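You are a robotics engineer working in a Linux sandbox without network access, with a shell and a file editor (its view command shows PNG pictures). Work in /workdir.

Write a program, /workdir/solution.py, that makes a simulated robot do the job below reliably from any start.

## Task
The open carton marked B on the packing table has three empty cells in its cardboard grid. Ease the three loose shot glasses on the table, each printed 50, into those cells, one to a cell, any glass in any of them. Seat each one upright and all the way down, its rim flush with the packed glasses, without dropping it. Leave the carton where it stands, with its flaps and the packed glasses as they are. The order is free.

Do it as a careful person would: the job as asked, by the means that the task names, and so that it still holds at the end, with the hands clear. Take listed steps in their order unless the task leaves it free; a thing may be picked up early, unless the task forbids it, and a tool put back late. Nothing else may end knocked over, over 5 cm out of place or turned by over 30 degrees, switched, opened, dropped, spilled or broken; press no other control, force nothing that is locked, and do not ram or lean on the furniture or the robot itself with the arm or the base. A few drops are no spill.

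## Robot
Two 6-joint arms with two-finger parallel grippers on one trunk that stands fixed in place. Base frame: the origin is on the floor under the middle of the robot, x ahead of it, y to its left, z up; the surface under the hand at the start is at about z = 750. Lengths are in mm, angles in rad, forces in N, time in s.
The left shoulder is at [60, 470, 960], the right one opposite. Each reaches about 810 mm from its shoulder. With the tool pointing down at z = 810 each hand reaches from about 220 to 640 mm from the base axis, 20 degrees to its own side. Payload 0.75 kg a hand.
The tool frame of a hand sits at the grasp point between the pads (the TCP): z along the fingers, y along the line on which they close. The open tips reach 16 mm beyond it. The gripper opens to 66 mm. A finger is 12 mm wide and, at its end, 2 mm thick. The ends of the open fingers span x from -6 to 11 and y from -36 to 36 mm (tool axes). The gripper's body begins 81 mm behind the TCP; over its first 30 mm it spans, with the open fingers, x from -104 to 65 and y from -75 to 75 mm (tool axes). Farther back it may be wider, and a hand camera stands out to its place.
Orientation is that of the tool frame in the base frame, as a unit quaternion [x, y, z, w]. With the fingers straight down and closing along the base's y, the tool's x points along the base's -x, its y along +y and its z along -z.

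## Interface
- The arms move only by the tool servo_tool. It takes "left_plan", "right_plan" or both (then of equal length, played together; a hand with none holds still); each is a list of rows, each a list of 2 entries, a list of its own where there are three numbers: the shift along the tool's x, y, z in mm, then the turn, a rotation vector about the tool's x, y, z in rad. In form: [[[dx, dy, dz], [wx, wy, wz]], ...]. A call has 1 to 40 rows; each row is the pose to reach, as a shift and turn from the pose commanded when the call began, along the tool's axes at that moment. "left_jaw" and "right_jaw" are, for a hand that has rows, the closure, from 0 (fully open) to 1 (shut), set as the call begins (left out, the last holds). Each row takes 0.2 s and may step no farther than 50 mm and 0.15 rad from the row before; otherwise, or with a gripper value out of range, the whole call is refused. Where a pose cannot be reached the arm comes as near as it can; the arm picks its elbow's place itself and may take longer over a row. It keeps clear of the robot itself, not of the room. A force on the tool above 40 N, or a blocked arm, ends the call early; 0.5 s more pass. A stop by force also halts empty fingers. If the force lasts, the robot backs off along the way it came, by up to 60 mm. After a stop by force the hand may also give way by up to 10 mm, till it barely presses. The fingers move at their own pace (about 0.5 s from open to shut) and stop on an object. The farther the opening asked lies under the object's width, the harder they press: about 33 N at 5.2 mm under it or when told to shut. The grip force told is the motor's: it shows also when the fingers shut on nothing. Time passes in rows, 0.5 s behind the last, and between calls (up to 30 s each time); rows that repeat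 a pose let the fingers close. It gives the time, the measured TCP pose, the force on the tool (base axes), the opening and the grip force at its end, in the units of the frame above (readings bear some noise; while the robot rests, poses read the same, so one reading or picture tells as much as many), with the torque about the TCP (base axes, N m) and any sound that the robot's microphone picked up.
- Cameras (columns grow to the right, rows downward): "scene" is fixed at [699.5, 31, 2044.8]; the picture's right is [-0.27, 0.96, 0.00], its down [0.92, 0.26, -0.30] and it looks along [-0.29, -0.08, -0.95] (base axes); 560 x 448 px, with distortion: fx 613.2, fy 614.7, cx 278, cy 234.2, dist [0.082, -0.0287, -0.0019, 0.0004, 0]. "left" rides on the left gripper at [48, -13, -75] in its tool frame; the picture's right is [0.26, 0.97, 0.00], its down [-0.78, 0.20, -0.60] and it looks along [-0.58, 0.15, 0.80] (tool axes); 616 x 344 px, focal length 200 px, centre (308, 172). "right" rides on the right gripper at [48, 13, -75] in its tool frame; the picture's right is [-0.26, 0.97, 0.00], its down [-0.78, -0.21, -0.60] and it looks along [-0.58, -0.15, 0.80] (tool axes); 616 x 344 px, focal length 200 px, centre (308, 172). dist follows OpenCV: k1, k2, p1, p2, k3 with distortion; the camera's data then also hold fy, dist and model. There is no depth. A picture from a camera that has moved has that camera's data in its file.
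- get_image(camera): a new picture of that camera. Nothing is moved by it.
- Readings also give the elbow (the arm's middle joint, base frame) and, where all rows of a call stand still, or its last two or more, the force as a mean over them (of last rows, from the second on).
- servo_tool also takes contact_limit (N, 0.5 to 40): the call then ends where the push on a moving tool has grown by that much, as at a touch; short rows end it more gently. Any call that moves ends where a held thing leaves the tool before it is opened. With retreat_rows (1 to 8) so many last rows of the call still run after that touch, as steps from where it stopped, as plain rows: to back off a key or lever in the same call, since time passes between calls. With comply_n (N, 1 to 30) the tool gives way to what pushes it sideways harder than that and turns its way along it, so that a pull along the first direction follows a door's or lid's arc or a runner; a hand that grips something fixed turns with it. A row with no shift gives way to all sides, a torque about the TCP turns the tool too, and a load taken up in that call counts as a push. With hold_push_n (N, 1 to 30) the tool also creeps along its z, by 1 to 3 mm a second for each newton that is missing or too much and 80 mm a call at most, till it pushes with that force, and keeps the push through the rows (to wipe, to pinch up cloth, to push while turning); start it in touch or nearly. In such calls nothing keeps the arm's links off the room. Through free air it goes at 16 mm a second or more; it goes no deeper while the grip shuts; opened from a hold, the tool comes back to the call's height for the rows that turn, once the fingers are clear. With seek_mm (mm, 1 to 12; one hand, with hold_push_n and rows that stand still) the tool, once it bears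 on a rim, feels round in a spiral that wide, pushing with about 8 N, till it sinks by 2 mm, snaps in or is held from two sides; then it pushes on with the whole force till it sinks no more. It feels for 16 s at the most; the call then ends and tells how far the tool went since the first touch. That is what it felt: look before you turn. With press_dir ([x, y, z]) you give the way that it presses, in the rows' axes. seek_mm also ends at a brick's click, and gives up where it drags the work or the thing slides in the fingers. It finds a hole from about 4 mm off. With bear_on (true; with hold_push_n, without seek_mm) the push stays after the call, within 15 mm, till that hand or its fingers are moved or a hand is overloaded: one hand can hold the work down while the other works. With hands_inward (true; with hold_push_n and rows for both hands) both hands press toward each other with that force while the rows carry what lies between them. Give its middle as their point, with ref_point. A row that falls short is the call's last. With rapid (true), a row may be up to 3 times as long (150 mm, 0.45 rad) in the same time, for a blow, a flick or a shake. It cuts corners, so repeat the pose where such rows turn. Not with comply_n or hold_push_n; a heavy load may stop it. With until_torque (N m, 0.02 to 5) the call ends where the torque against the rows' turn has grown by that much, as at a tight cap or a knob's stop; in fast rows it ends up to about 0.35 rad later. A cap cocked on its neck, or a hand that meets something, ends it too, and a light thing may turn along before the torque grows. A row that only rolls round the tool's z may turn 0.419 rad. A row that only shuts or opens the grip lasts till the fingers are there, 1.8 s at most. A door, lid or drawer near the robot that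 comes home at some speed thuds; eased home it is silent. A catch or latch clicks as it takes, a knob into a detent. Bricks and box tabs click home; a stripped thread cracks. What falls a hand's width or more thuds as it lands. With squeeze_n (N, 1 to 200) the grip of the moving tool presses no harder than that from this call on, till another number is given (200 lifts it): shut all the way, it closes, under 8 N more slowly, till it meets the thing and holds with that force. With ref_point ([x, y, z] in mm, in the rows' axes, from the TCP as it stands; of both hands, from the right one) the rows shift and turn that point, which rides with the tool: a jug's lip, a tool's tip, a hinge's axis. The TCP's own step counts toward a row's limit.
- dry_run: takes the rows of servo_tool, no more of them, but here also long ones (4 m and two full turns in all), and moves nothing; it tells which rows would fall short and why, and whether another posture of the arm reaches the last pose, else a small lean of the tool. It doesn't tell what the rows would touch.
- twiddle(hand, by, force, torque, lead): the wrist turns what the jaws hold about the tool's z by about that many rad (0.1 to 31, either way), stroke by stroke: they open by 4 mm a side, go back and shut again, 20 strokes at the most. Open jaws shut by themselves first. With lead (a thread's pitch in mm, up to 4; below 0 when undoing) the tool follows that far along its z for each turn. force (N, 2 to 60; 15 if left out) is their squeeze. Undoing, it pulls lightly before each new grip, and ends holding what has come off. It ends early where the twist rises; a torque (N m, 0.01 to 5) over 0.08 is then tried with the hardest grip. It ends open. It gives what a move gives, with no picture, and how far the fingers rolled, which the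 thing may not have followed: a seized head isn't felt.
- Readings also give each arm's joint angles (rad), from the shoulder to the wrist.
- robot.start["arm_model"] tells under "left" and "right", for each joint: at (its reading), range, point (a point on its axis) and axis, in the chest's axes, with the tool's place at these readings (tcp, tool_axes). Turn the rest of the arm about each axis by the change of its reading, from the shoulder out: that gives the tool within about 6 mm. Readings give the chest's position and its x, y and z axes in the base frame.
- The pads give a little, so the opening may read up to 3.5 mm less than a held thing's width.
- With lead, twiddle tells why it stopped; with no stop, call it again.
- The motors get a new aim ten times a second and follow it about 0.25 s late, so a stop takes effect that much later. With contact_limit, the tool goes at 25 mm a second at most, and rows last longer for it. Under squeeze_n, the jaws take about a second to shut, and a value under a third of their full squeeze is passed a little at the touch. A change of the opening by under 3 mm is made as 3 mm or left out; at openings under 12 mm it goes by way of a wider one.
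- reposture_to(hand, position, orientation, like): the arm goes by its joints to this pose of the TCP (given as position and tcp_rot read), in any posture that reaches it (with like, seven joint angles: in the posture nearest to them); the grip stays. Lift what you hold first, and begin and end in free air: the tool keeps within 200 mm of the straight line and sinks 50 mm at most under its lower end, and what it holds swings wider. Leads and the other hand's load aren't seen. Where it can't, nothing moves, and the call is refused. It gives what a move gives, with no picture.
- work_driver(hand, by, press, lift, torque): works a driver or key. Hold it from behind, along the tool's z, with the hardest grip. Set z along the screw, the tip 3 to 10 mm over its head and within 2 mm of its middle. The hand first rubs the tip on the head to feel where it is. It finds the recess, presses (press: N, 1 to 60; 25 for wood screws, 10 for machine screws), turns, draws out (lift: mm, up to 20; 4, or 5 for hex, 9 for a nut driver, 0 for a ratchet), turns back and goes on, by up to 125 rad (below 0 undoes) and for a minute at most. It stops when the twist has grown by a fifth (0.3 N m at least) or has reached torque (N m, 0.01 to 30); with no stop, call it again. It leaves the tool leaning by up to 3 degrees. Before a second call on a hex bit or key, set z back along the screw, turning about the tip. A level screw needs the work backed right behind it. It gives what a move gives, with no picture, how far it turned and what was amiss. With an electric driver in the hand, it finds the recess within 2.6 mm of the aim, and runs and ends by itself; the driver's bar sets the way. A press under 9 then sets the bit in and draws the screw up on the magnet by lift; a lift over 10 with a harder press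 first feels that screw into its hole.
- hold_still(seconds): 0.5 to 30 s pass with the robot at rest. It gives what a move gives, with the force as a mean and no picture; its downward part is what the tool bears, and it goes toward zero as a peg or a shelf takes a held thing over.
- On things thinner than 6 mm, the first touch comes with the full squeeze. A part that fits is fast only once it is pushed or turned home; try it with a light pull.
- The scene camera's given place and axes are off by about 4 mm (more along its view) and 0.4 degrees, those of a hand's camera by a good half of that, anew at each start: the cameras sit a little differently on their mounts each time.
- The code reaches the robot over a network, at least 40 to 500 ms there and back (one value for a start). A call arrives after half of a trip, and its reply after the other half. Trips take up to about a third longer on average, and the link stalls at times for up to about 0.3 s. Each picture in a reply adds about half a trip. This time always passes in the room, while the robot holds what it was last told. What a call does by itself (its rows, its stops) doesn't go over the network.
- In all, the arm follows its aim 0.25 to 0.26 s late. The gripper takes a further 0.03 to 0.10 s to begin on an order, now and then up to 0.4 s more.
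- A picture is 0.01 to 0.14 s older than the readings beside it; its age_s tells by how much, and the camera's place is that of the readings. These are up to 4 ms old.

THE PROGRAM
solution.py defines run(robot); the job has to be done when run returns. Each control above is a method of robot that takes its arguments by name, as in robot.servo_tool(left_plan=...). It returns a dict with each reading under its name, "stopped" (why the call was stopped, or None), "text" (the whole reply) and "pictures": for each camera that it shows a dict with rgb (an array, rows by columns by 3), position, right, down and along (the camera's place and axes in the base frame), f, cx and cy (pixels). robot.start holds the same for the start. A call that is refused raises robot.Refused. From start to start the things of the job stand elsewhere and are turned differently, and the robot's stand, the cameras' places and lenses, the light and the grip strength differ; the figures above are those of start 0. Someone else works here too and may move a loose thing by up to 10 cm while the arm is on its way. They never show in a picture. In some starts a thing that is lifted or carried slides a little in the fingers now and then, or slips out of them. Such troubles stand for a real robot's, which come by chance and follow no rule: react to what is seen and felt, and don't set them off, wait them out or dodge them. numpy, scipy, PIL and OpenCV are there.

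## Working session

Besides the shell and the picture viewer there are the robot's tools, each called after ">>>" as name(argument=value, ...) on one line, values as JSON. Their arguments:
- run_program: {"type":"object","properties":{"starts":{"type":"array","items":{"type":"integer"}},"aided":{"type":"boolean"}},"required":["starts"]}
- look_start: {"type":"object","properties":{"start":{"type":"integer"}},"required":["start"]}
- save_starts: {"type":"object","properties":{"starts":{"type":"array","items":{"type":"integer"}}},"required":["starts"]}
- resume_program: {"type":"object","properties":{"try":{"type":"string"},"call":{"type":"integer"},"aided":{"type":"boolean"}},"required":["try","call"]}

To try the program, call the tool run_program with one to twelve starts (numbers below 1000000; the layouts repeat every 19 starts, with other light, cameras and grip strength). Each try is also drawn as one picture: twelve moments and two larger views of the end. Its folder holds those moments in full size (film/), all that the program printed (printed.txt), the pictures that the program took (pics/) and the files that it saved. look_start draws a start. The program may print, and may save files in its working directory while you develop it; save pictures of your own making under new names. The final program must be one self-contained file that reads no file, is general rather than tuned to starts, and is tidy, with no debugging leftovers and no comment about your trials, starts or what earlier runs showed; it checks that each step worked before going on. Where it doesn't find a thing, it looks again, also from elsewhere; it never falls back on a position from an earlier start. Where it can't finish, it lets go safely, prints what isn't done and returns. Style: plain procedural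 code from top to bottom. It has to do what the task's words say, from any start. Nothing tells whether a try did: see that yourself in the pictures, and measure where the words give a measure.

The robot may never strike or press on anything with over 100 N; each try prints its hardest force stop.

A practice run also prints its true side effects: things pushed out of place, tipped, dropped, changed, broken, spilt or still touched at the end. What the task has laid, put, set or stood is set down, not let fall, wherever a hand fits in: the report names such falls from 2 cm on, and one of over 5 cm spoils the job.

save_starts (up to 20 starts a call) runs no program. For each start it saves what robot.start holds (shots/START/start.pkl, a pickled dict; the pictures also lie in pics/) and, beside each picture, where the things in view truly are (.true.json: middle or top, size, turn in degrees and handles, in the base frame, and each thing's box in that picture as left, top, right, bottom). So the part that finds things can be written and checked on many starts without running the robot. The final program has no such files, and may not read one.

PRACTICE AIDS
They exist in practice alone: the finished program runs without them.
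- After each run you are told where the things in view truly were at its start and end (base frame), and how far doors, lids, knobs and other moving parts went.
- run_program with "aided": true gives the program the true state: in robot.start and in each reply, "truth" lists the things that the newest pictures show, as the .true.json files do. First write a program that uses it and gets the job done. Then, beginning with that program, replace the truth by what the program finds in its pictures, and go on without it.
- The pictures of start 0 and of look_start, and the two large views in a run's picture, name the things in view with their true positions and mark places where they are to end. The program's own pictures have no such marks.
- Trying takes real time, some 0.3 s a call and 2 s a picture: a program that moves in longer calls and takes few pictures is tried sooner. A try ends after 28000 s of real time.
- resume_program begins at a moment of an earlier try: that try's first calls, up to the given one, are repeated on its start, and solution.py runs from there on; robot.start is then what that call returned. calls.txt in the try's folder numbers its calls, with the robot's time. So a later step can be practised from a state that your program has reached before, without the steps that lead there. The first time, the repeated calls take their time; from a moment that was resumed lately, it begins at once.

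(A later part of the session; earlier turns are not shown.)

```bash
cd /workdir/dev; ls; wc -l p*.py dbg.py; cat mk.sh; cat p1_head.py
```

```text
an3.py
an3b.py
an4.py
an5.py
an6.py
an7.py
base.py
brief.py
core.py
dbg.py
e1.py
e2.py
e3.py
e4.py
e5.py
fing.py
fits.pkl
fits3.pkl
kin.py
mk.sh
p1_head.py
p2_vision.py
p3_plan.py
p4_job.py
show.py
sm.sh
util.py
vis0.py
  279 p1_head.py
  342 p2_vision.py
  229 p3_plan.py
  343 p4_job.py
   40 dbg.py
 1233 total
#!/bin/sh
# usage: mk.sh file...   -> core.py (parts) ; solution.py = core + extra files
cd /workdir/dev
cat p[0-9]_*.py > core.py
cat core.py "$@" > ../solution.py
"""Ease three loose shot glasses into the empty cells of carton B.

The hand cameras do all the measuring.  The carton's grid calibrates each arm,
a glass is taken by its rim with the tool leaning as far as the reach needs,
and it is lowered in small, checked steps with the fingers in the cell's corners.
Lengths are in mm and angles in rad; a pose is a 4 x 4 matrix.
"""
import cv2
import numpy as np
from scipy.optimize import least_squares, linear_sum_assignment
from scipy.spatial.transform import Rotation

# Arms: shoulder, link lengths, and the joint range that keeps the elbow bent.
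SHOULDER_X, SHOULDER_Y, SHOULDER_Z = 60.0, 470.0, 960.0
UPPER_ARM, FOREARM, HAND, ELBOW_OFFSET = 305.8, 300.0, 199.8, 0.1961
JOINT_LOW = np.array([-2.9, -1.6, 0.85, -1.5, 0.25, -2.9])
JOINT_HIGH = np.array([2.9, 1.1, 2.95, 1.5, 2.1, 2.9])
# The least that friction makes a moving joint trail its command.
FRICTION = np.array([1.5, 11.0, 3.0, 2.0, 3.0, 2.5]) * 1e-3
FULL_OPENING = 66.0
# Outline of a finger's end as its camera sees it: x, y beyond the pad, z.
FINGER_OUTLINE = np.array([[15.1, 14.7, -15.0], [8.8, 0.5, 16.8],
                           [-0.9, 0.0, 15.5], [-11.7, 3.0, -15.0]])
FINGER_TIP = np.array([3.0, 0.0, 16.0])
GRIP_DEPTH = 7.0

# Glass: its frame is at the middle of the rim, z up.
TABLE_Z = 750.0
GLASS_HEIGHT, GLASS_RADIUS, RIM_RADIUS = 62.0, 25.5, 24.3
GLASS_FOOT = np.array([0.0, 0.0, -GLASS_HEIGHT])

# Carton: its frame is in the middle, level with the packed rims, x along the
# long side, y toward the narrow flap.
PACKED_RIM_Z = 815.0
PITCH, DIVIDER_Z, WALL_Z = 55.0, -6.0, 4.0
CELLS = np.array([[x * PITCH, y * PITCH, 0.0]
                  for x in (-1.5, -0.5, 0.5, 1.5) for y in (-1, 0, 1)])
HALF_LENGTH, HALF_WIDTH = 109.0, 81.5
# Flaps: outward direction, length, and rise above the horizontal.
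FLAPS = (((0, 1), 66.0, 0.175), ((0, -1), 100.0, 0.175),
         ((1, 0), 40.0, 1.19), ((-1, 0), 40.0, 0.96))


# ------------------------------------------------------------------ geometry

def pose(position=(0, 0, 0), rotation=None):
    result = np.eye(4)
    result[:3, 3] = position
    if rotation is not None:
        result[:3, :3] = rotation
    return result


def turn(vector):
    return cv2.Rodrigues(np.array(vector, float))[0]


def turn_y(angle):
    return turn([0, angle, 0])


def turn_z(angle):
    return turn([0, 0, angle])


def turn_vector(rotation):
    return Rotation.from_matrix(rotation).as_rotvec()


def inverse(frame):
    return pose(-frame[:3, :3].T @ frame[:3, 3], frame[:3, :3].T)


def apply(frame, points):
    return np.asarray(points) @ frame[:3, :3].T + frame[:3, 3]


def shifted(frame, shift):
    return pose(shift) @ frame


def heading_of(frame):
    return np.arctan2(frame[1, 0], frame[0, 0])


def leaning(heading, lean):
    """Tool axes: fingers down, pointing toward the heading by the lean."""
    return turn_z(heading) @ turn_y(-lean) @ np.diag([-1.0, 1.0, -1.0])


def between(start, end, share):
    swing = turn_vector(end[:3, :3] @ start[:3, :3].T)
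    return pose(start[:3, 3] + share * (end[:3, 3] - start[:3, 3]),
                turn(share * swing) @ start[:3, :3])


def circle(count):
    angles = np.arange(count) * 2 * np.pi / count
    return np.c_[np.cos(angles), np.sin(angles), np.zeros(count)]


# ---------------------------------------------------------------- kinematics

def shoulder(arm):
    return np.array([SHOULDER_X, arm["side"] * SHOULDER_Y, SHOULDER_Z])


def tool_pose(arm, joints):
    sense = -arm["side"]
    plane = turn_z(sense * joints[0])
    upper = plane @ turn_y(joints[1] + ELBOW_OFFSET)
    fore = plane @ turn_y(joints[1] + joints[2])
    tool = fore @ turn_z(sense * joints[3]) @ turn_y(joints[4]) @ turn_z(sense * joints[5])
    return pose(shoulder(arm) + UPPER_ARM * upper[:, 2] + FOREARM * fore[:, 2]
                + HAND * tool[:, 2], tool)


def joints_for(arm, tool):
    sense = -arm["side"]
    wrist = tool[:3, 3] - HAND * tool[:3, 2] - shoulder(arm)
    reach = np.linalg.norm(wrist)
    cosine = np.clip((reach ** 2 - UPPER_ARM ** 2 - FOREARM ** 2)
                     / (2 * UPPER_ARM * FOREARM), -1, 1)
    bend = np.arccos(cosine)
    bearing = np.arctan2(wrist[1], wrist[0])
    upper = (np.arccos(wrist[2] / reach)
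             - np.arctan2(FOREARM * np.sin(bend), UPPER_ARM + FOREARM * cosine))
    rest = (turn_z(bearing) @ turn_y(upper + bend)).T @ tool[:3, :3]
    return np.array([sense * bearing, upper - ELBOW_OFFSET, bend + ELBOW_OFFSET,
                     sense * np.arctan2(rest[1, 2], rest[0, 2]),
                     np.arccos(np.clip(rest[2, 2], -1, 1)),
                     sense * np.arctan2(rest[2, 1], -rest[2, 0])])


def reachable(arm, tool, margin=0.0):
    joints = joints_for(arm, tool) - arm["offsets"]
    return bool(np.all(joints > JOINT_LOW + margin) and np.all(joints < JOINT_HIGH - margin))


def tool_now(arm):
    """Where the tool truly is, as far as the arm is calibrated."""
    return tool_pose(arm, arm["joints"] + arm["offsets"])


def read_pose(arm, reply):
    rotation = Rotation.from_quat(reply[arm["name"] + "_tcp_rot"]).as_matrix()
    return pose(reply[arm["name"] + "_position"], rotation)


def take_readings(arm, reply):
    arm["joints"] = joints_for(arm, read_pose(arm, reply))
    arm["opening"] = reply[arm["name"] + "_opening"]
    arm["grip_force"] = reply[arm["name"] + "_grip_force"]


def new_arm(name, side, start):
    axes = np.array([[side * 0.256, -0.776, -0.5764],
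                     [0.9667, side * 0.2052, side * 0.153],
                     [0.0, -0.5964, 0.8027]])
    mount = pose([47.7, -side * 12.6, -75.5], Rotation.from_matrix(axes).as_matrix())
    arm = {"name": name, "side": side, "stated_mount": mount, "mount": mount,
           "offsets": np.zeros(6), "lead": np.zeros(6),
           "carton": None, "table_z": TABLE_Z}
    arm["command"] = read_pose(arm, start)
    take_readings(arm, start)
    return arm


# -------------------------------------------------------------------- motion

def send(robot, arm, commands, **options):
    """Play commanded poses; False if the robot stopped short."""
    for first in range(0, len(commands), 20):
        chunk = commands[first:first + 20]
        steps = [inverse(arm["command"]) @ command for command in chunk]
        rows = [[step[:3, 3].tolist(), turn_vector(step[:3, :3]).tolist()] for step in steps]
        reply = robot.servo_tool(**{arm["name"] + "_plan": rows}, **options)
        take_readings(arm, reply)
        if reply["stopped"] or "out of reach" in reply["text"]:
            arm["command"] = read_pose(arm, reply)
            return False
        arm["command"] = chunk[-1]
    return True


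def follow(robot, arm, path, **options):
    """Drive through joint readings, leading each moving joint by its friction."""
    start = arm["joints"]
    lead = joints_for(arm, arm["command"]) - start
    sense = np.zeros(6)
    previous = start
    commands = [arm["command"]]
    for index, joints in enumerate(path):
        moving = np.abs(joints - previous) > 3e-4
        sense = np.where(moving, np.sign(joints - previous), sense)
        lead = np.where(moving, arm["lead"] + sense * FRICTION, lead)
        for waypoint in [start, joints] if index == 0 else [joints]:
            last, command = commands[-1], tool_pose(arm, waypoint + lead)
            count = step_count(last, command, 45.0, 0.14)
            commands += [between(last, command, (k + 1) / count) for k in range(count)]
        previous = np.where(moving, joints, previous)
    if not send(robot, arm, commands[1:] + commands[-1:], **options):
        return False
    trail = joints_for(arm, arm["command"]) - arm["joints"]
    stuck = np.abs(arm["joints"] - start) < 0.25 * np.abs(path[-1] - start)
    arm["lead"] = np.where(sense != 0, trail - sense * (FRICTION - 8e-4 * stuck), arm["lead"])
    return True


def step_count(start, end, length, angle):
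    distance = np.linalg.norm(end[:3, 3] - start[:3, 3])
    swing = np.linalg.norm(turn_vector(end[:3, :3] @ start[:3, :3].T))
    return int(max(distance / length, swing / angle)) + 1


def move(robot, arm, goals, step=25.0, **options):
    """Go through the poses on straight lines, starting and ending softly."""
    poses = [tool_now(arm)]
    for goal in goals:
        last = poses[-1]
        count = step_count(last, goal, step, 0.09)
        poses += [between(last, goal, (k + 1) / count) for k in range(count)]
    poses = [between(*pair, 0.5) for pair in zip(poses, poses[1:])] + poses[-1:]
    path = [joints_for(arm, tool) - arm["offsets"] for tool in poses]
    return follow(robot, arm, path, **options)


def nudge(robot, arm, goal, point, step=6.0):
    """A short move that puts a point of the tool where the goal has it.

    Wrist joints that are nearly right are left to stand, so that their friction
    adds no scatter.
    """
    start = arm["joints"]
    wanted = joints_for(arm, goal) - arm["offsets"]
    wanted[3:] = np.where(np.abs(wanted - start)[3:] < 0.008, start[3:], wanted[3:])

    def miss(major):
        joints = np.r_[major, wanted[3:]] + arm["offsets"]
        return apply(tool_pose(arm, joints), point) - apply(goal, point)

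    wanted[:3] = least_squares(miss, wanted[:3]).x
    count = step_count(tool_now(arm), goal, step, 0.04)
    return follow(robot, arm, [start + (wanted - start) * (k + 1) / count for k in range(count)])


def settle(robot, arm, goal, point, sideways=0.7, height=1.5, tries=7):
    """Nudge until the point is within the given tolerances; True if it is."""
    for attempt in range(tries + 1):
        tool = tool_now(arm)
        miss = apply(goal, point) - apply(tool, point)
        swing = np.linalg.norm(goal[:3, 2] - tool[:3, 2])
        level = abs(miss[2]) < height
        if level and np.hypot(miss[0], miss[1]) < sideways and swing < 0.025:
            return True
        if attempt < tries:
            nudge(robot, arm, shifted(goal, [0, 0, -miss[2] * level]), point)
    return False


def creep(robot, arm, goal, stride):
    """Go straight to the goal in short strides, each of which corrects the last."""
    start = tool_now(arm)
    way = apply(goal, FINGER_TIP) - apply(start, FINGER_TIP)
    length = np.linalg.norm(way)
    for _ in range(int(length / stride) + 5):
        done = (apply(tool_now(arm), FINGER_TIP) - apply(start, FINGER_TIP)) @ way / length
        if done > length - stride / 2:
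            return True
        nudge(robot, arm, between(start, goal, min((done + stride) / length, 1)), FINGER_TIP)
        print('   creep',apply(tool_now(arm),FINGER_TIP)-apply(start,FINGER_TIP))  #DBG
    return False


def set_opening(robot, arm, opening):
    closure = float(np.clip(1 - opening / FULL_OPENING, 0, 1))
    send(robot, arm, [arm["command"]] * 3, **{arm["name"] + "_jaw": closure})
```

```bash
cd /workdir/dev; cat p4_job.py
```

```text
# -------------------------------------------------------------------- taking

def see_rim(view, guesses, spread):
    """The pose of the rim that is expected at one of the guesses; None if none is seen."""
    best = None
    for guess in guesses:
        for reaches in ((3, 2, 1.5, 1.2, 1.2), (10, 7, 4, 3, 2, 1.5, 1.2, 1.2)):
            fit = fit_model(view, rim_model(), guess, spread, reaches)
            if fit["count"] >= 24 and (best is None or fit["count"] > best["count"]):
                best = fit
        if best and best["share"] > 0.8:
            break
    print('   see',best and (best['count'],round(best['share'],2)))  #DBG
    return best["pose"] if best and best["share"] > 0.5 else None


def note_glasses(scene, view):
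    """Bring the scene's glasses up to date with those in the view, and give these."""
    def near(rim, others):
        return any(np.linalg.norm(rim - other) < 35 for other in others)

    rims = [fit["pose"][:3, 3] for fit in loose_rims(view)
            if fit["share"] > (0.5 if near(fit["pose"][:3, 3], scene["glasses"]) else 0.8)]
    scene["glasses"] = rims + [old for old in scene["glasses"] if not near(old, rims)]
    return rims


def job_grip(job):
    return grip_pose(job["rim"], job["take_heading"], job["lean"])


def rise(robot, arm):
    """Draw the hand back along its fingers and up, above all that is on the table."""
    tool = tool_now(arm)
    back = backed_off(tool, max(arm["table_z"] + 135 - tool[2, 3], 0))
    up = shifted(back, [0, 0, max(arm["table_z"] + 185 - back[2, 3], 0)])
    move(robot, arm, [back, within_reach(arm, up)], step=15)


def come_over(robot, job, scene):
    """Hover over the job's glass and plan anew by a near look; None if the glass is gone."""
    arm = job["arm"]
    for _ in range(4):
        hover = backed_off(job_grip(job), 70)
        move(robot, arm, [within_reach(arm, shifted(hover, [0, 0, 45])), hover],
             **{arm["name"] + "_jaw": 0.0})
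        rims = note_glasses(scene, look(robot, arm))
        rim = min(rims, key=lambda each: np.linalg.norm(each - job["rim"]), default=None)
        print('  over',job['rim'],'sees',rims)  #DBG
        if rim is None or np.linalg.norm(rim - job["rim"]) > 35:
            return None
        job = plan_job(arm, scene, rim, job["cell"])
        if job is None or step_count(hover, backed_off(job_grip(job), 70), 20.0, 0.2) == 1:
            return job
        rise(robot, arm)
    return None


def close_on(robot, job):
    """Come down round the glass and grip it; its pose in the tool's frame, or None."""
    arm = job["arm"]
    move(robot, arm, [backed_off(job_grip(job), 34)], step=12)
    for backs in ((), (20, 10, 4, 1)):
        for back in backs:
            nudge(robot, arm, backed_off(job_grip(job), back), FINGER_TIP)
        rim = see_rim(look(robot, arm), [pose(job["rim"])], (5, 0.01))
        print('  rim',None if rim is None else rim[:3,3]-job['rim'])  #DBG
        if rim is None or np.linalg.norm(rim[:3, 3] - job["rim"]) > 6:
            return None
        job["rim"] = rim[:3, 3]
    settle(robot, arm, job_grip(job), FINGER_TIP, 1.2, 1.2)
    set_opening(robot, arm, 0)
    held = see_held(look(robot, arm), inverse(tool_now(arm)) @ pose(job["rim"]))
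    if held is None or not 4 < grip_depth(held) < 11:
        set_opening(robot, arm, FULL_OPENING)
        return None
    return held


def gripping(arm):
    return 42 < arm["opening"] < 56 and arm["grip_force"] > 8


def grip_depth(held):
    return -apply(inverse(held), FINGER_TIP)[2]


def see_held(view, held):
    """The pose in the tool's frame of the glass between the fingers; None if there is none."""
    if not gripping(view["arm"]):
        print('  not held',view['opening'],view['arm']['grip_force'])  #DBG
        return None
    tool = tool_now(view["arm"])
    guesses = [tool @ pose(FINGER_TIP, turn_y(swing)) @ pose(-FINGER_TIP) @ held
               @ pose([0, 0, slide]) for swing in (0, -0.2, 0.2) for slide in (0, -5, 5)]
    rim = see_rim(view, guesses, (4, 0.04))
    if rim is None:
        print('  not held: unseen')  #DBG
        return held
    print('  held',apply(inverse(tool),rim[:3,3]),'depth %.1f'%grip_depth(inverse(tool)@rim),'axis',np.degrees(rim[:2,2]),view['opening'])  #DBG
    return inverse(tool) @ rim


# ------------------------------------------------------------------ carrying

def way_out(arm, scene, rim):
    """The shortest level shift that brings a glass out from under the flaps."""
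    points = obstacles(arm, scene, rim)
    points = points[np.linalg.norm(points - rim, axis=1) < 150]
    above = points[:, 2] > rim[2] + 8

    def room(shift, among):
        return np.linalg.norm((among - rim - shift)[:, :2], axis=1).min(initial=1e3)

    for shift in (length * way for length in range(0, 80, 4) for way in circle(24)):
        if room(shift, points[above]) > GLASS_RADIUS + 10 and all(
                room(share * shift, points[~above]) > GLASS_RADIUS + 1 for share in (0.5, 1)):
            return shift
    return np.zeros(3)


def upright(glass):
    """The pose turned by the least that sets its z straight up."""
    axis = np.cross(glass[:3, 2], [0, 0, 1])
    size = np.linalg.norm(axis)
    swing = axis * np.arctan2(size, glass[2, 2]) / max(size, 1e-9)
    return pose(glass[:3, 3], turn(swing) @ glass[:3, :3])


def carry_path(arm, points, held, place, swing):
    """Tool poses that lift the glass over the points and carry it upright to above a place."""
    start = upright(tool_now(arm) @ held)
    rims = np.linspace(start[:3, 3], place, 10)
    gaps = np.linalg.norm(points[:, None, :2] - rims[None, :, :2], axis=2).min(axis=1)
    rims[:, 2] = (points[gaps < GLASS_RADIUS + 18, 2].max(initial=arm["table_z"])
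                  + GLASS_HEIGHT + 20)
    return [pose(rim, turn_z(share * swing) @ start[:3, :3]) @ inverse(held)
            for rim, share in zip(rims, np.linspace(0, 1, len(rims)))]


def lift(robot, job, scene, held):
    """Lift the glass clear of the flaps; its pose in the hand, or None if it is lost."""
    arm = job["arm"]
    shift = way_out(arm, scene, job["rim"])
    job["free_place"] = job["rim"] + shift
    if shift.any():
        print('  way out',shift)  #DBG
        clear = shifted(tool_now(arm), [0, 0, 6])
        creep(robot, arm, clear, 3.0)
        creep(robot, arm, shifted(clear, shift), 6.0)
    if gripping(arm):
        seat = apply(arm["carton"], CELLS[job["cell"]])
        path = carry_path(arm, obstacles(arm, scene, job["rim"]), held, seat, 0.0)
        move(robot, arm, path[:1], step=15)
    return see_held(look(robot, arm), held)


def carry(robot, arm, points, held, place, heading):
    """Bring the glass above a place; True if it got there."""
    for _ in range(3):
        bearing = np.arctan2(*(tool_now(arm)[:3, 3] - shoulder(arm))[1::-1])
        now = heading_of(turn_z(np.pi / 2 + bearing).T @ tool_now(arm)[:3, [1, 2, 0]]) + bearing
        if gripping(arm) and move(robot, arm, carry_path(arm, points, held, place, heading - now),
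                                  step=20):
            return True
    return False


def set_down(robot, job, scene, held):
    """Stand the glass on the table where it was lifted, and let go."""
    arm, place = job["arm"], job["free_place"]
    print('  SET DOWN')  #DBG
    carry(robot, arm, obstacles(arm, scene, job["rim"]), held, place, job["take_heading"])
    held = see_held(look(robot, arm), held)
    if held is not None:
        goal = pose(place, upright(tool_now(arm) @ held)[:3, :3]) @ inverse(held)
        move(robot, arm, [shifted(goal, [0, 0, 15])], step=12)
        for height in (8, 3, 0, -1.5):
            nudge(robot, arm, shifted(goal, [0, 0, height]), FINGER_TIP)
    set_opening(robot, arm, FULL_OPENING)


# ------------------------------------------------------------------- seating

def update_carton(view, scene):
    """Take the carton's pose from the view; False if it isn't seen near its place."""
    arm = view["arm"]
    fit = (track_carton(view, scene["filled"], arm["carton"], 6)
           or track_carton(view, scene["filled"], arm["carton"], 24))
    print('  carton',fit and (fit['count'],round(fit['share'],2),fit['pose'][:3,3]-arm['carton'][:3,3],np.degrees(fit['pose'][:2,2])))  #DBG
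    if fit:
        arm["carton"] = fit["pose"]
    return fit is not None


def over_cell(arm, cell, held, height):
    """The tool pose that has the glass upright on the cell's axis, that far above its seat."""
    return pose(apply(arm["carton"], CELLS[cell]) + [0, 0, height],
                upright(tool_now(arm) @ held)[:3, :3]) @ inverse(held)


def glass_place(arm, cell, held):
    """How high the glass is above its seat, and how far its foot is off the cell's axis."""
    glass, seat = tool_now(arm) @ held, apply(arm["carton"], CELLS[cell])
    return glass[2, 3] - seat[2], np.linalg.norm((apply(glass, GLASS_FOOT) - seat)[:2])


def lower(robot, arm, cell, held, height):
    """Bring the glass to that height, aiming the part of it that is level with the divider."""
    point = apply(held, GLASS_FOOT * np.clip(height / GLASS_HEIGHT, 0, 1))
    goal = over_cell(arm, cell, held, height)
    nudge(robot, arm, goal, point, step=4)
    print('   low %.1f'%height,apply(tool_now(arm),point)-apply(goal,point))  #DBG
    return glass_place(arm, cell, held)


def enter_cell(robot, arm, cell, held):
    """Ease the foot in between the dividers; False if it bears on something."""
    height, off = lower(robot, arm, cell, held, 80)
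    stalls = 0
    for _ in range(25):
        if height < 46 or stalls == 2 or not gripping(arm):
            break
        before, aimed = height, off < 1.5 or not 54 < height < 74
        height, off = lower(robot, arm, cell, held, height - (7 if aimed else 0.5))
        stalls = stalls + 1 if aimed and before - 2.5 < height < 70 else 0
    return height < 46


def release_height(arm, cell, held):
    """How low the glass can go while the fingers can still open clear of the divider."""
    tops = carton_model([])["points"]
    points = apply(arm["carton"], np.vstack([tops + edge for edge in circle(4)]))
    for height in np.arange(0, 12, 0.5):
        if hand_room(over_cell(arm, cell, held, height), 54.0, points) > 0.8:
            break
    return height


def seat_glass(robot, job, scene, held):
    """Ease the glass down its cell and let go.

    Gives None once the hand is empty, or the glass's pose in the hand if it is still held.
    """
    arm, cell = job["arm"], job["cell"]
    for _ in range(4):
        lower(robot, arm, cell, held, 90)
        view = look(robot, arm)
        held = see_held(view, held)
        if held is None or not update_carton(view, scene) or not well_held(job, held):
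            return held
        lead = arm["lead"]
        entered = enter_cell(robot, arm, cell, held)
        held = see_held(look(robot, arm), held)
        if held is None:
            return None
        if entered and glass_place(arm, cell, held)[1] < 7:
            break
        print('  RETRY ENTRY',entered,glass_place(arm,cell,held))  #DBG
        arm["lead"] = lead
        creep(robot, arm, shifted(tool_now(arm), [0, 0, 90 - glass_place(arm, cell, held)[0]]), 8.0)
    else:
        return held
    lowest = release_height(arm, cell, held)
    for goal in lowest + np.array([28, 15, 7, 3, 0, 0, 0]):
        if gripping(arm) and glass_place(arm, cell, held)[0] > goal + 0.7:
            lower(robot, arm, cell, held, goal)
    print('  release at',np.round(glass_place(arm,cell,held),1),'for',lowest)  #DBG
    if gripping(arm):
        set_opening(robot, arm, arm["opening"] + 4)
    print('  opened',arm['opening'],arm['grip_force'])  #DBG
    creep(robot, arm, shifted(tool_now(arm), [0, 0, 13]), 4.0)
    set_opening(robot, arm, min(arm["opening"], 40))
    return None


def well_held(job, held):
    """Whether the glass still sits in the fingers much as it was taken."""
    lean = np.arccos(np.clip(-held[2, 2], -1, 1))
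    return 2.5 < grip_depth(held) < 13 and abs(lean - job["lean"]) < 0.15


def height_in_cell(view, cell):
    """How far the rim in that cell stands above the packed rims; None if none is seen."""
    carton = view["arm"]["carton"]
    fits = [fit_model(view, rim_model(), carton @ pose(CELLS[cell] + [0, 0, height]),
                      (1.5, 0.01), (2, 1.5, 1.2, 1.2)) for height in range(0, 40, 2)]
    best = max(fits, key=lambda fit: fit["count"])
    print('  seated',best['count'],round(best['share'],2),apply(inverse(carton),best['pose'][:3,3])-CELLS[cell],[f['count'] for f in fits])  #DBG
    return apply(inverse(carton), best["pose"][:3, 3])[2] if best["count"] >= 24 else None


# ------------------------------------------------------------------- the job

def pack_glass(robot, job, scene):
    """Take one glass to its cell; True if it is then seen flush in it."""
    arm, cell = job["arm"], job["cell"]
    job = come_over(robot, job, scene)
    held = job and close_on(robot, job)
    if held is None:
        return False
    held = lift(robot, job, scene, held)
    if held is not None and well_held(job, held) and carry(
            robot, arm, obstacles(arm, scene, job["rim"]), held,
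            apply(arm["carton"], CELLS[cell]), job["put_heading"]):
        held = seat_glass(robot, job, scene, held)
    if held is not None:
        set_down(robot, job, scene, held)
        return False
    move(robot, arm, [backed_off(shifted(tool_now(arm), [0, 0, 10]), 30)], step=12)
    set_opening(robot, arm, FULL_OPENING)
    view = look(robot, arm)
    height = height_in_cell(view, cell) if update_carton(view, scene) else None
    if height is None or height > 3:
        return False
    scene["empty"].remove(cell)
    scene["filled"].append(cell)
    scene["glasses"] = [rim for rim in scene["glasses"] if np.linalg.norm(rim - job["rim"]) > 35]
    return True


def run(robot):
    arms = [new_arm("right", -1, robot.start), new_arm("left", 1, robot.start)]
    scene = None
    for _ in range(5):
        scene = survey(robot, arms)
        while scene and scene["empty"]:
            job = choose_job(arms, scene)
            if job is None:
                break
            packed = pack_glass(robot, job, scene)
            rise(robot, job["arm"])
            park(robot, job["arm"])
            if not packed:
                print('FAILED')  #DBG
                break
        if scene and not scene["empty"]:
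            print("All cells hold a glass, flush with the packed ones.")
            return
    if scene is None:
        print("Not done: the carton's grid was not found.")
    else:
        print(f"Not done: {len(scene['empty'])} of the cells are still empty.")
```

```bash
cd /workdir/dev; cat p3_plan.py; cat dbg.py; cat sm.sh
```

```text
# -------------------------------------------------------------------- survey

# Viewpoints of the left hand: x, y, z, heading and lean in degrees, and the opening.
FIRST_TOUR = ((480, 380, 1000, -15, -5, 66), (430, 200, 1000, -15, -5, 66),
              (380, 170, 1030, -35, -15, 3), (270, 200, 1030, -15, -20, 3),
              (320, 360, 1030, -15, -20, 3))
SECOND_TOUR = ((450, 330, 1030, -15, -20, 3), (380, 400, 960, -80, 15, 3),
               (250, 330, 960, -75, 15, 3), (230, 100, 1020, -45, -10, 3),
               (330, 80, 1010, -45, -5, 3), (500, 250, 960, -70, 10, 3),
               (420, 520, 1000, 0, -10, 3), (300, 500, 1020, 0, -20, 3))
# The same, with x and y counted from the middle of the carton.
CARTON_TOUR = ((0, 220, 950, -90, 12, 66), (15, 70, 950, -100, 15, 66),
               (-15, 30, 980, -60, 5, 66), (-75, 35, 940, -25, 20, 66))


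def viewpoint(arm, x, y, z, heading, lean):
    """A tool pose given for the left arm in mm and degrees, mirrored for the right one."""
    side = arm["side"]
    return pose([x, side * y, z], leaning(side * np.radians(heading), np.radians(lean)))


def within_reach(arm, tool):
    """The pose, drawn toward the shoulder as far as is needed."""
    inward = (shoulder(arm) - tool[:3, 3]) * [1, 1, 0]
    tools = [shifted(tool, share * inward) for share in np.arange(0, 0.5, 0.02)]
    return next((each for each in tools if reachable(arm, each, 0.03)), tool)


def park(robot, arm):
    move(robot, arm, [viewpoint(arm, 290, 390, 1010, -15, 0)])


def tour(robot, arm, stops, origin=(0, 0, 0)):
    views = []
    for *place, opening in stops:
        goal = within_reach(arm, shifted(viewpoint(arm, *place), origin))
        move(robot, arm, [goal], **{arm["name"] + "_jaw": 1 - opening / FULL_OPENING})
        views.append(look(robot, arm))
    park(robot, arm)
    return views


def sight_grid(arm, views):
    """Find the grid in the arm's views and calibrate the arm by it; the views that show it."""
    for view in views:
        fit = None if "carton" in view else search_grid(view)
        if fit:
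            view["carton"], view["count"] = inverse(camera_pose(view)) @ fit["pose"], fit["count"]
    sightings = []
    for view in sorted((view for view in views if "carton" in view), key=lambda v: -v["count"]):
        if sightings:
            frame = align_grid(carton_in(view), arm["carton"])
            if np.abs(apply(frame, CELLS) - apply(arm["carton"], CELLS)).max() > 20:
                continue
            view["carton"] = inverse(camera_pose(view)) @ frame
        sightings.append(view)
        calibrate_joints(arm, sightings)
    return sightings


def find_carton(arms, views):
    """Calibrate both arms by the carton; the views that show it."""
    groups = [sight_grid(arm, [view for view in views if view["arm"] is arm]) for arm in arms]
    sightings = sorted(groups[0] + groups[1], key=lambda view: -view["count"])
    if not sightings:
        return []
    reference = sightings[0]["arm"]["carton"]
    for view in sightings:
        view["carton"] = inverse(camera_pose(view)) @ align_grid(carton_in(view), reference)
    place_carton(sightings)
    for arm, group in zip(arms, groups):
        arm["carton"] = carton_in(sightings[0])
        if group:
            calibrate_joints(arm, group)
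        print('calib',arm['name'],[v['count'] for v in group],(arm['offsets']*1e3).round(),arm['carton'][:3,3],round(np.degrees(heading_of(arm['carton'])),1),arm['mount'][:3,3]-arm['stated_mount'][:3,3])  #DBG
    return sightings


def loose_rims(view):
    """Fits of the rims in the view that may be glasses standing on the table."""
    arm = view["arm"]
    height = arm["table_z"] + GLASS_HEIGHT
    fits = []
    for fit in search_rims(view, height):
        rim = fit["pose"][:3, 3]
        outside = np.abs(apply(inverse(arm["carton"]), rim)[:2]) - [HALF_LENGTH, HALF_WIDTH]
        if outside.max() > 15 and abs(rim[2] - height) < 9:
            fits.append(fit)
    return fits


def find_glasses(views):
    """The middles of the loose glasses' rims, the surest first."""
    fits = [(fit["count"] * (fit["share"] - 0.45), fit["pose"][:3, 3])
            for view in views for fit in loose_rims(view)]
    glasses = []
    for weight, rim in sorted(fits, key=lambda pair: -pair[0]):
        same = [glass for glass in glasses if np.linalg.norm(glass["rim"] - rim) < 35]
        if same:
            same[0]["weight"] += weight
        else:
            glasses.append({"rim": rim, "weight": weight})
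    glasses.sort(key=lambda glass: -glass["weight"])
    print('glasses',[(g['rim'].round(),round(g['weight'])) for g in glasses])  #DBG
    return [glass["rim"] for glass in glasses if glass["weight"] > 10]


def survey(robot, arms):
    """Look the table over: the filled and empty cells and the loose glasses, or None."""
    views, scene = [], None
    for stops in (FIRST_TOUR, SECOND_TOUR):
        for arm in arms:
            views += tour(robot, arm, stops)
            if stops is FIRST_TOUR:
                calibrate_mount(arm, views[-len(stops):][:2])
        if not find_carton(arms, views):
            continue
        for arm in arms:
            views += tour(robot, arm, CARTON_TOUR, arm["carton"][:3, 3] * [1, 1, 0])
        visible, matched = cell_evidence(find_carton(arms, views))
        print('cells',' '.join(f'{m}/{v}' for m,v in zip(matched,visible)))  #DBG
        if visible.min() < 30:
            continue
        filled = matched / visible > 0.47 * np.median(matched / visible)
        empty = list(np.flatnonzero(~filled))
        scene = {"filled": list(np.flatnonzero(filled)), "empty": empty,
                 "glasses": find_glasses(views)[:len(empty)]}
        if len(scene["glasses"]) == len(empty):
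            break
    return scene


# ------------------------------------------------------------------ planning

def carton_points(filled):
    """Points on the packed rims, the walls and the flaps, in the carton's frame."""
    points = [CELLS[cell] + (GLASS_RADIUS - 0.5) * circle(48) for cell in filled]
    for (dx, dy), length, rise in FLAPS:
        out, along = np.array([dx, dy, 0.0]), np.array([dy, dx, 0.0])
        wall, span = (HALF_LENGTH, HALF_WIDTH) if dx else (HALF_WIDTH, HALF_LENGTH)
        section = [(wall, WALL_Z), (wall + 3, -10), (wall + 3, -25)]
        section += [(wall + 3 + s * np.cos(rise), WALL_Z + 1.5 + s * np.sin(rise))
                    for s in np.linspace(0, length, int(length / 8) + 1)]
        points.append([reach * out + s * along + [0, 0, z] for reach, z in section
                       for s in np.arange(-span - 2, span + 3, 3.0)])
    return np.vstack(points)


def obstacles(arm, scene, rim=None):
    """Points on the carton and on the loose glasses, but for the one at that rim."""
    points = [apply(arm["carton"], carton_points(scene["filled"]))]
    for other in scene["glasses"]:
        if rim is None or np.linalg.norm(other - rim) > 35:
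            points += [other + (GLASS_RADIUS + 4) * circle(32) - [0, 0, drop] for drop in (0, 15)]
    return np.vstack(points)


def hand_room(tool, opening, points):
    """How far the nearest of the points is from the fingers, the camera and the body."""
    x, y, z = apply(inverse(tool), points).T
    rise = FINGER_TIP[2] - z
    front = np.clip(-1 - 0.35 * rise, -24, -6)
    back = np.clip(11 + 0.2 * rise, 11, 26)
    thickness = np.clip(2 + 0.4 * rise, 2, 32)
    beyond = 0.92 * (np.abs(y) - opening / 2 - thickness)
    fingers = np.max([-rise, front - x, x - back, beyond], axis=0)
    camera = np.max([z + 60, np.abs(x - 50) - 18, np.abs(y) - 30], axis=0)
    body = np.max([z + 81, x - 65, -104 - x, np.abs(y) - 75], axis=0)
    return min(fingers.min(), camera.min() - 5, body.min() - 5)


def grip_pose(rim, heading, lean):
    axes = leaning(heading, lean)
    return pose(rim - [0, 0, GRIP_DEPTH] - axes @ FINGER_TIP, axes)


def backed_off(tool, distance):
    return tool @ pose([0, 0, -distance])


def best_grip(arm, rim, lean, points, opening, enough, lift):
    """The heading with the most room for the hand at a glass: merit, room and heading."""
    near = points[np.linalg.norm(points - rim, axis=1) < 200]
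    near = near if len(near) else points
    bearing = np.arctan2(*(rim - shoulder(arm))[1::-1])
    best = (-np.inf, -np.inf, bearing)
    for swing in np.radians(np.arange(-111, 112, 3)):
        tool = grip_pose(rim, bearing + swing, lean)
        if reachable(arm, tool, 0.03) and reachable(arm, shifted(tool, [0, 0, lift]), 0.03):
            room = min(hand_room(backed_off(tool, back), opening, near) for back in (0, 20))
            best = max(best, (min(room, enough) - 1.5 * abs(swing), room, bearing + swing))
    return best


def plan_job(arm, scene, rim, cell):
    """How the arm best takes that glass to that cell; None if it can't."""
    points = obstacles(arm, scene, rim)
    jobs = []
    for lean in np.radians(np.arange(0, 37, 3)):
        seat = apply(arm["carton"], CELLS[cell] + [0, 0, GRIP_DEPTH + DIVIDER_Z + 1 + 4 * lean])
        put_merit, put_room, put_heading = best_grip(arm, seat, lean, points, 53.0, 2.0, 105.0)
        if put_room > -8:
            take_merit, take_room, take_heading = best_grip(arm, rim, lean, points, 62.0, 9.0, 105.0)
            if take_room > 2:
                jobs.append({"arm": arm, "rim": rim, "cell": cell, "lean": lean,
                             "take_heading": take_heading, "put_heading": put_heading,
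                             "rooms": (take_room, put_room),  #DBG
                             "merit": take_merit + 2 * put_merit - 6 * lean})
    return max(jobs, key=lambda job: job["merit"], default=None)


def choose_job(arms, scene):
    """The first job of the best way to share out the glasses among the empty cells."""
    options = {}
    for index, rim in enumerate(scene["glasses"]):
        for cell in scene["empty"]:
            jobs = [job for job in (plan_job(arm, scene, rim, cell) for arm in arms) if job]
            if jobs:
                options[index, cell] = max(jobs, key=lambda job: job["merit"])
    if not options:
        return None
    worth = np.zeros((len(scene["glasses"]), len(CELLS)))
    for key, job in options.items():
        worth[key] = 1000 + job["merit"]
    chosen = [options[key] for key in zip(*linear_sum_assignment(-worth)) if key in options]
    for j in [max(chosen, key=lambda job: job['merit'])]: print('  option',j['arm']['name'],j['rim'].round(),j['cell'],np.degrees([j['lean'],j['take_heading'],j['put_heading']]).round(),np.round(j['rooms'],1))  #DBG
    return max(chosen, key=lambda job: job["merit"])




import pickle as _pk, time as _tm
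_LOG=[]
np.set_printoptions(suppress=True,precision=2,linewidth=200)
import builtins as _b
_OUT=[]
def print(*a):
    t=' '.join(str(x) for x in a).replace('array','').replace('np.float64','')
    _OUT.append('[%d] '%len(_LOG)+t)
    if not t.startswith(('  ','calib','cells','glasses')) or t.startswith('   !!'): _b.print(t)
_make_view=make_view
def make_view(arm,picture):
    import sys
    v=_make_view(arm,picture)
    fr=sys._getframe(1); names=[]
    while fr is not None and len(names)<4: names.append(fr.f_code.co_name); fr=fr.f_back
    _LOG.append(('view',dict(pic=picture,arm={k:x for k,x in arm.items() if k!='sightings'},stack=names)))
    v['id']=len(_LOG)-1
    return v
def _stack():
    import sys
    fr=sys._getframe(4); names=[]
    while fr is not None and len(names)<5: names.append(fr.f_code.co_name); fr=fr.f_back
    return names
_send=send
def send(robot,arm,commands,**o):
    class R:
        def servo_tool(self,**k):
            r=robot.servo_tool(**k); n=arm['name']
            _LOG.append(('move',dict(hand=n,time=r['time'],stopped=r['stopped'],force=r[n+'_ft_force'],pos=r[n+'_position'],opening=r[n+'_opening'],grip=r[n+'_grip_force'],text=r['text'],truth=r.get('truth'),rows=len(k[n+'_plan']),cmd=joints_for(arm,commands[-1]),got=joints_for(arm,read_pose(arm,r)),stack=_stack())))
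            extra=[l for l in r['text'].split('\n') if not l.startswith(('time','left_','right_','chest','left joints allow','right joints allow'))]
            if extra: print('   !!',r['time'],n,' | '.join(extra)[:300])
            return r
    return _send(R(),arm,commands,**o)
_run=run
def run(robot):
    try: _run(robot)
    finally:
        _pk.dump(_LOG,open('log.pkl','wb')); open('out.txt','w').write('\n'.join(_OUT)+'\n')
#!/bin/sh
# short summary of runs with a prefix
for r in /workdir/runs/$1*; do echo "== $(basename $r)"; grep -E "${2:-option|release|seated|FAILED|not held|way out|!!}" $r/out.txt | cut -c1-${3:-110}; done
```

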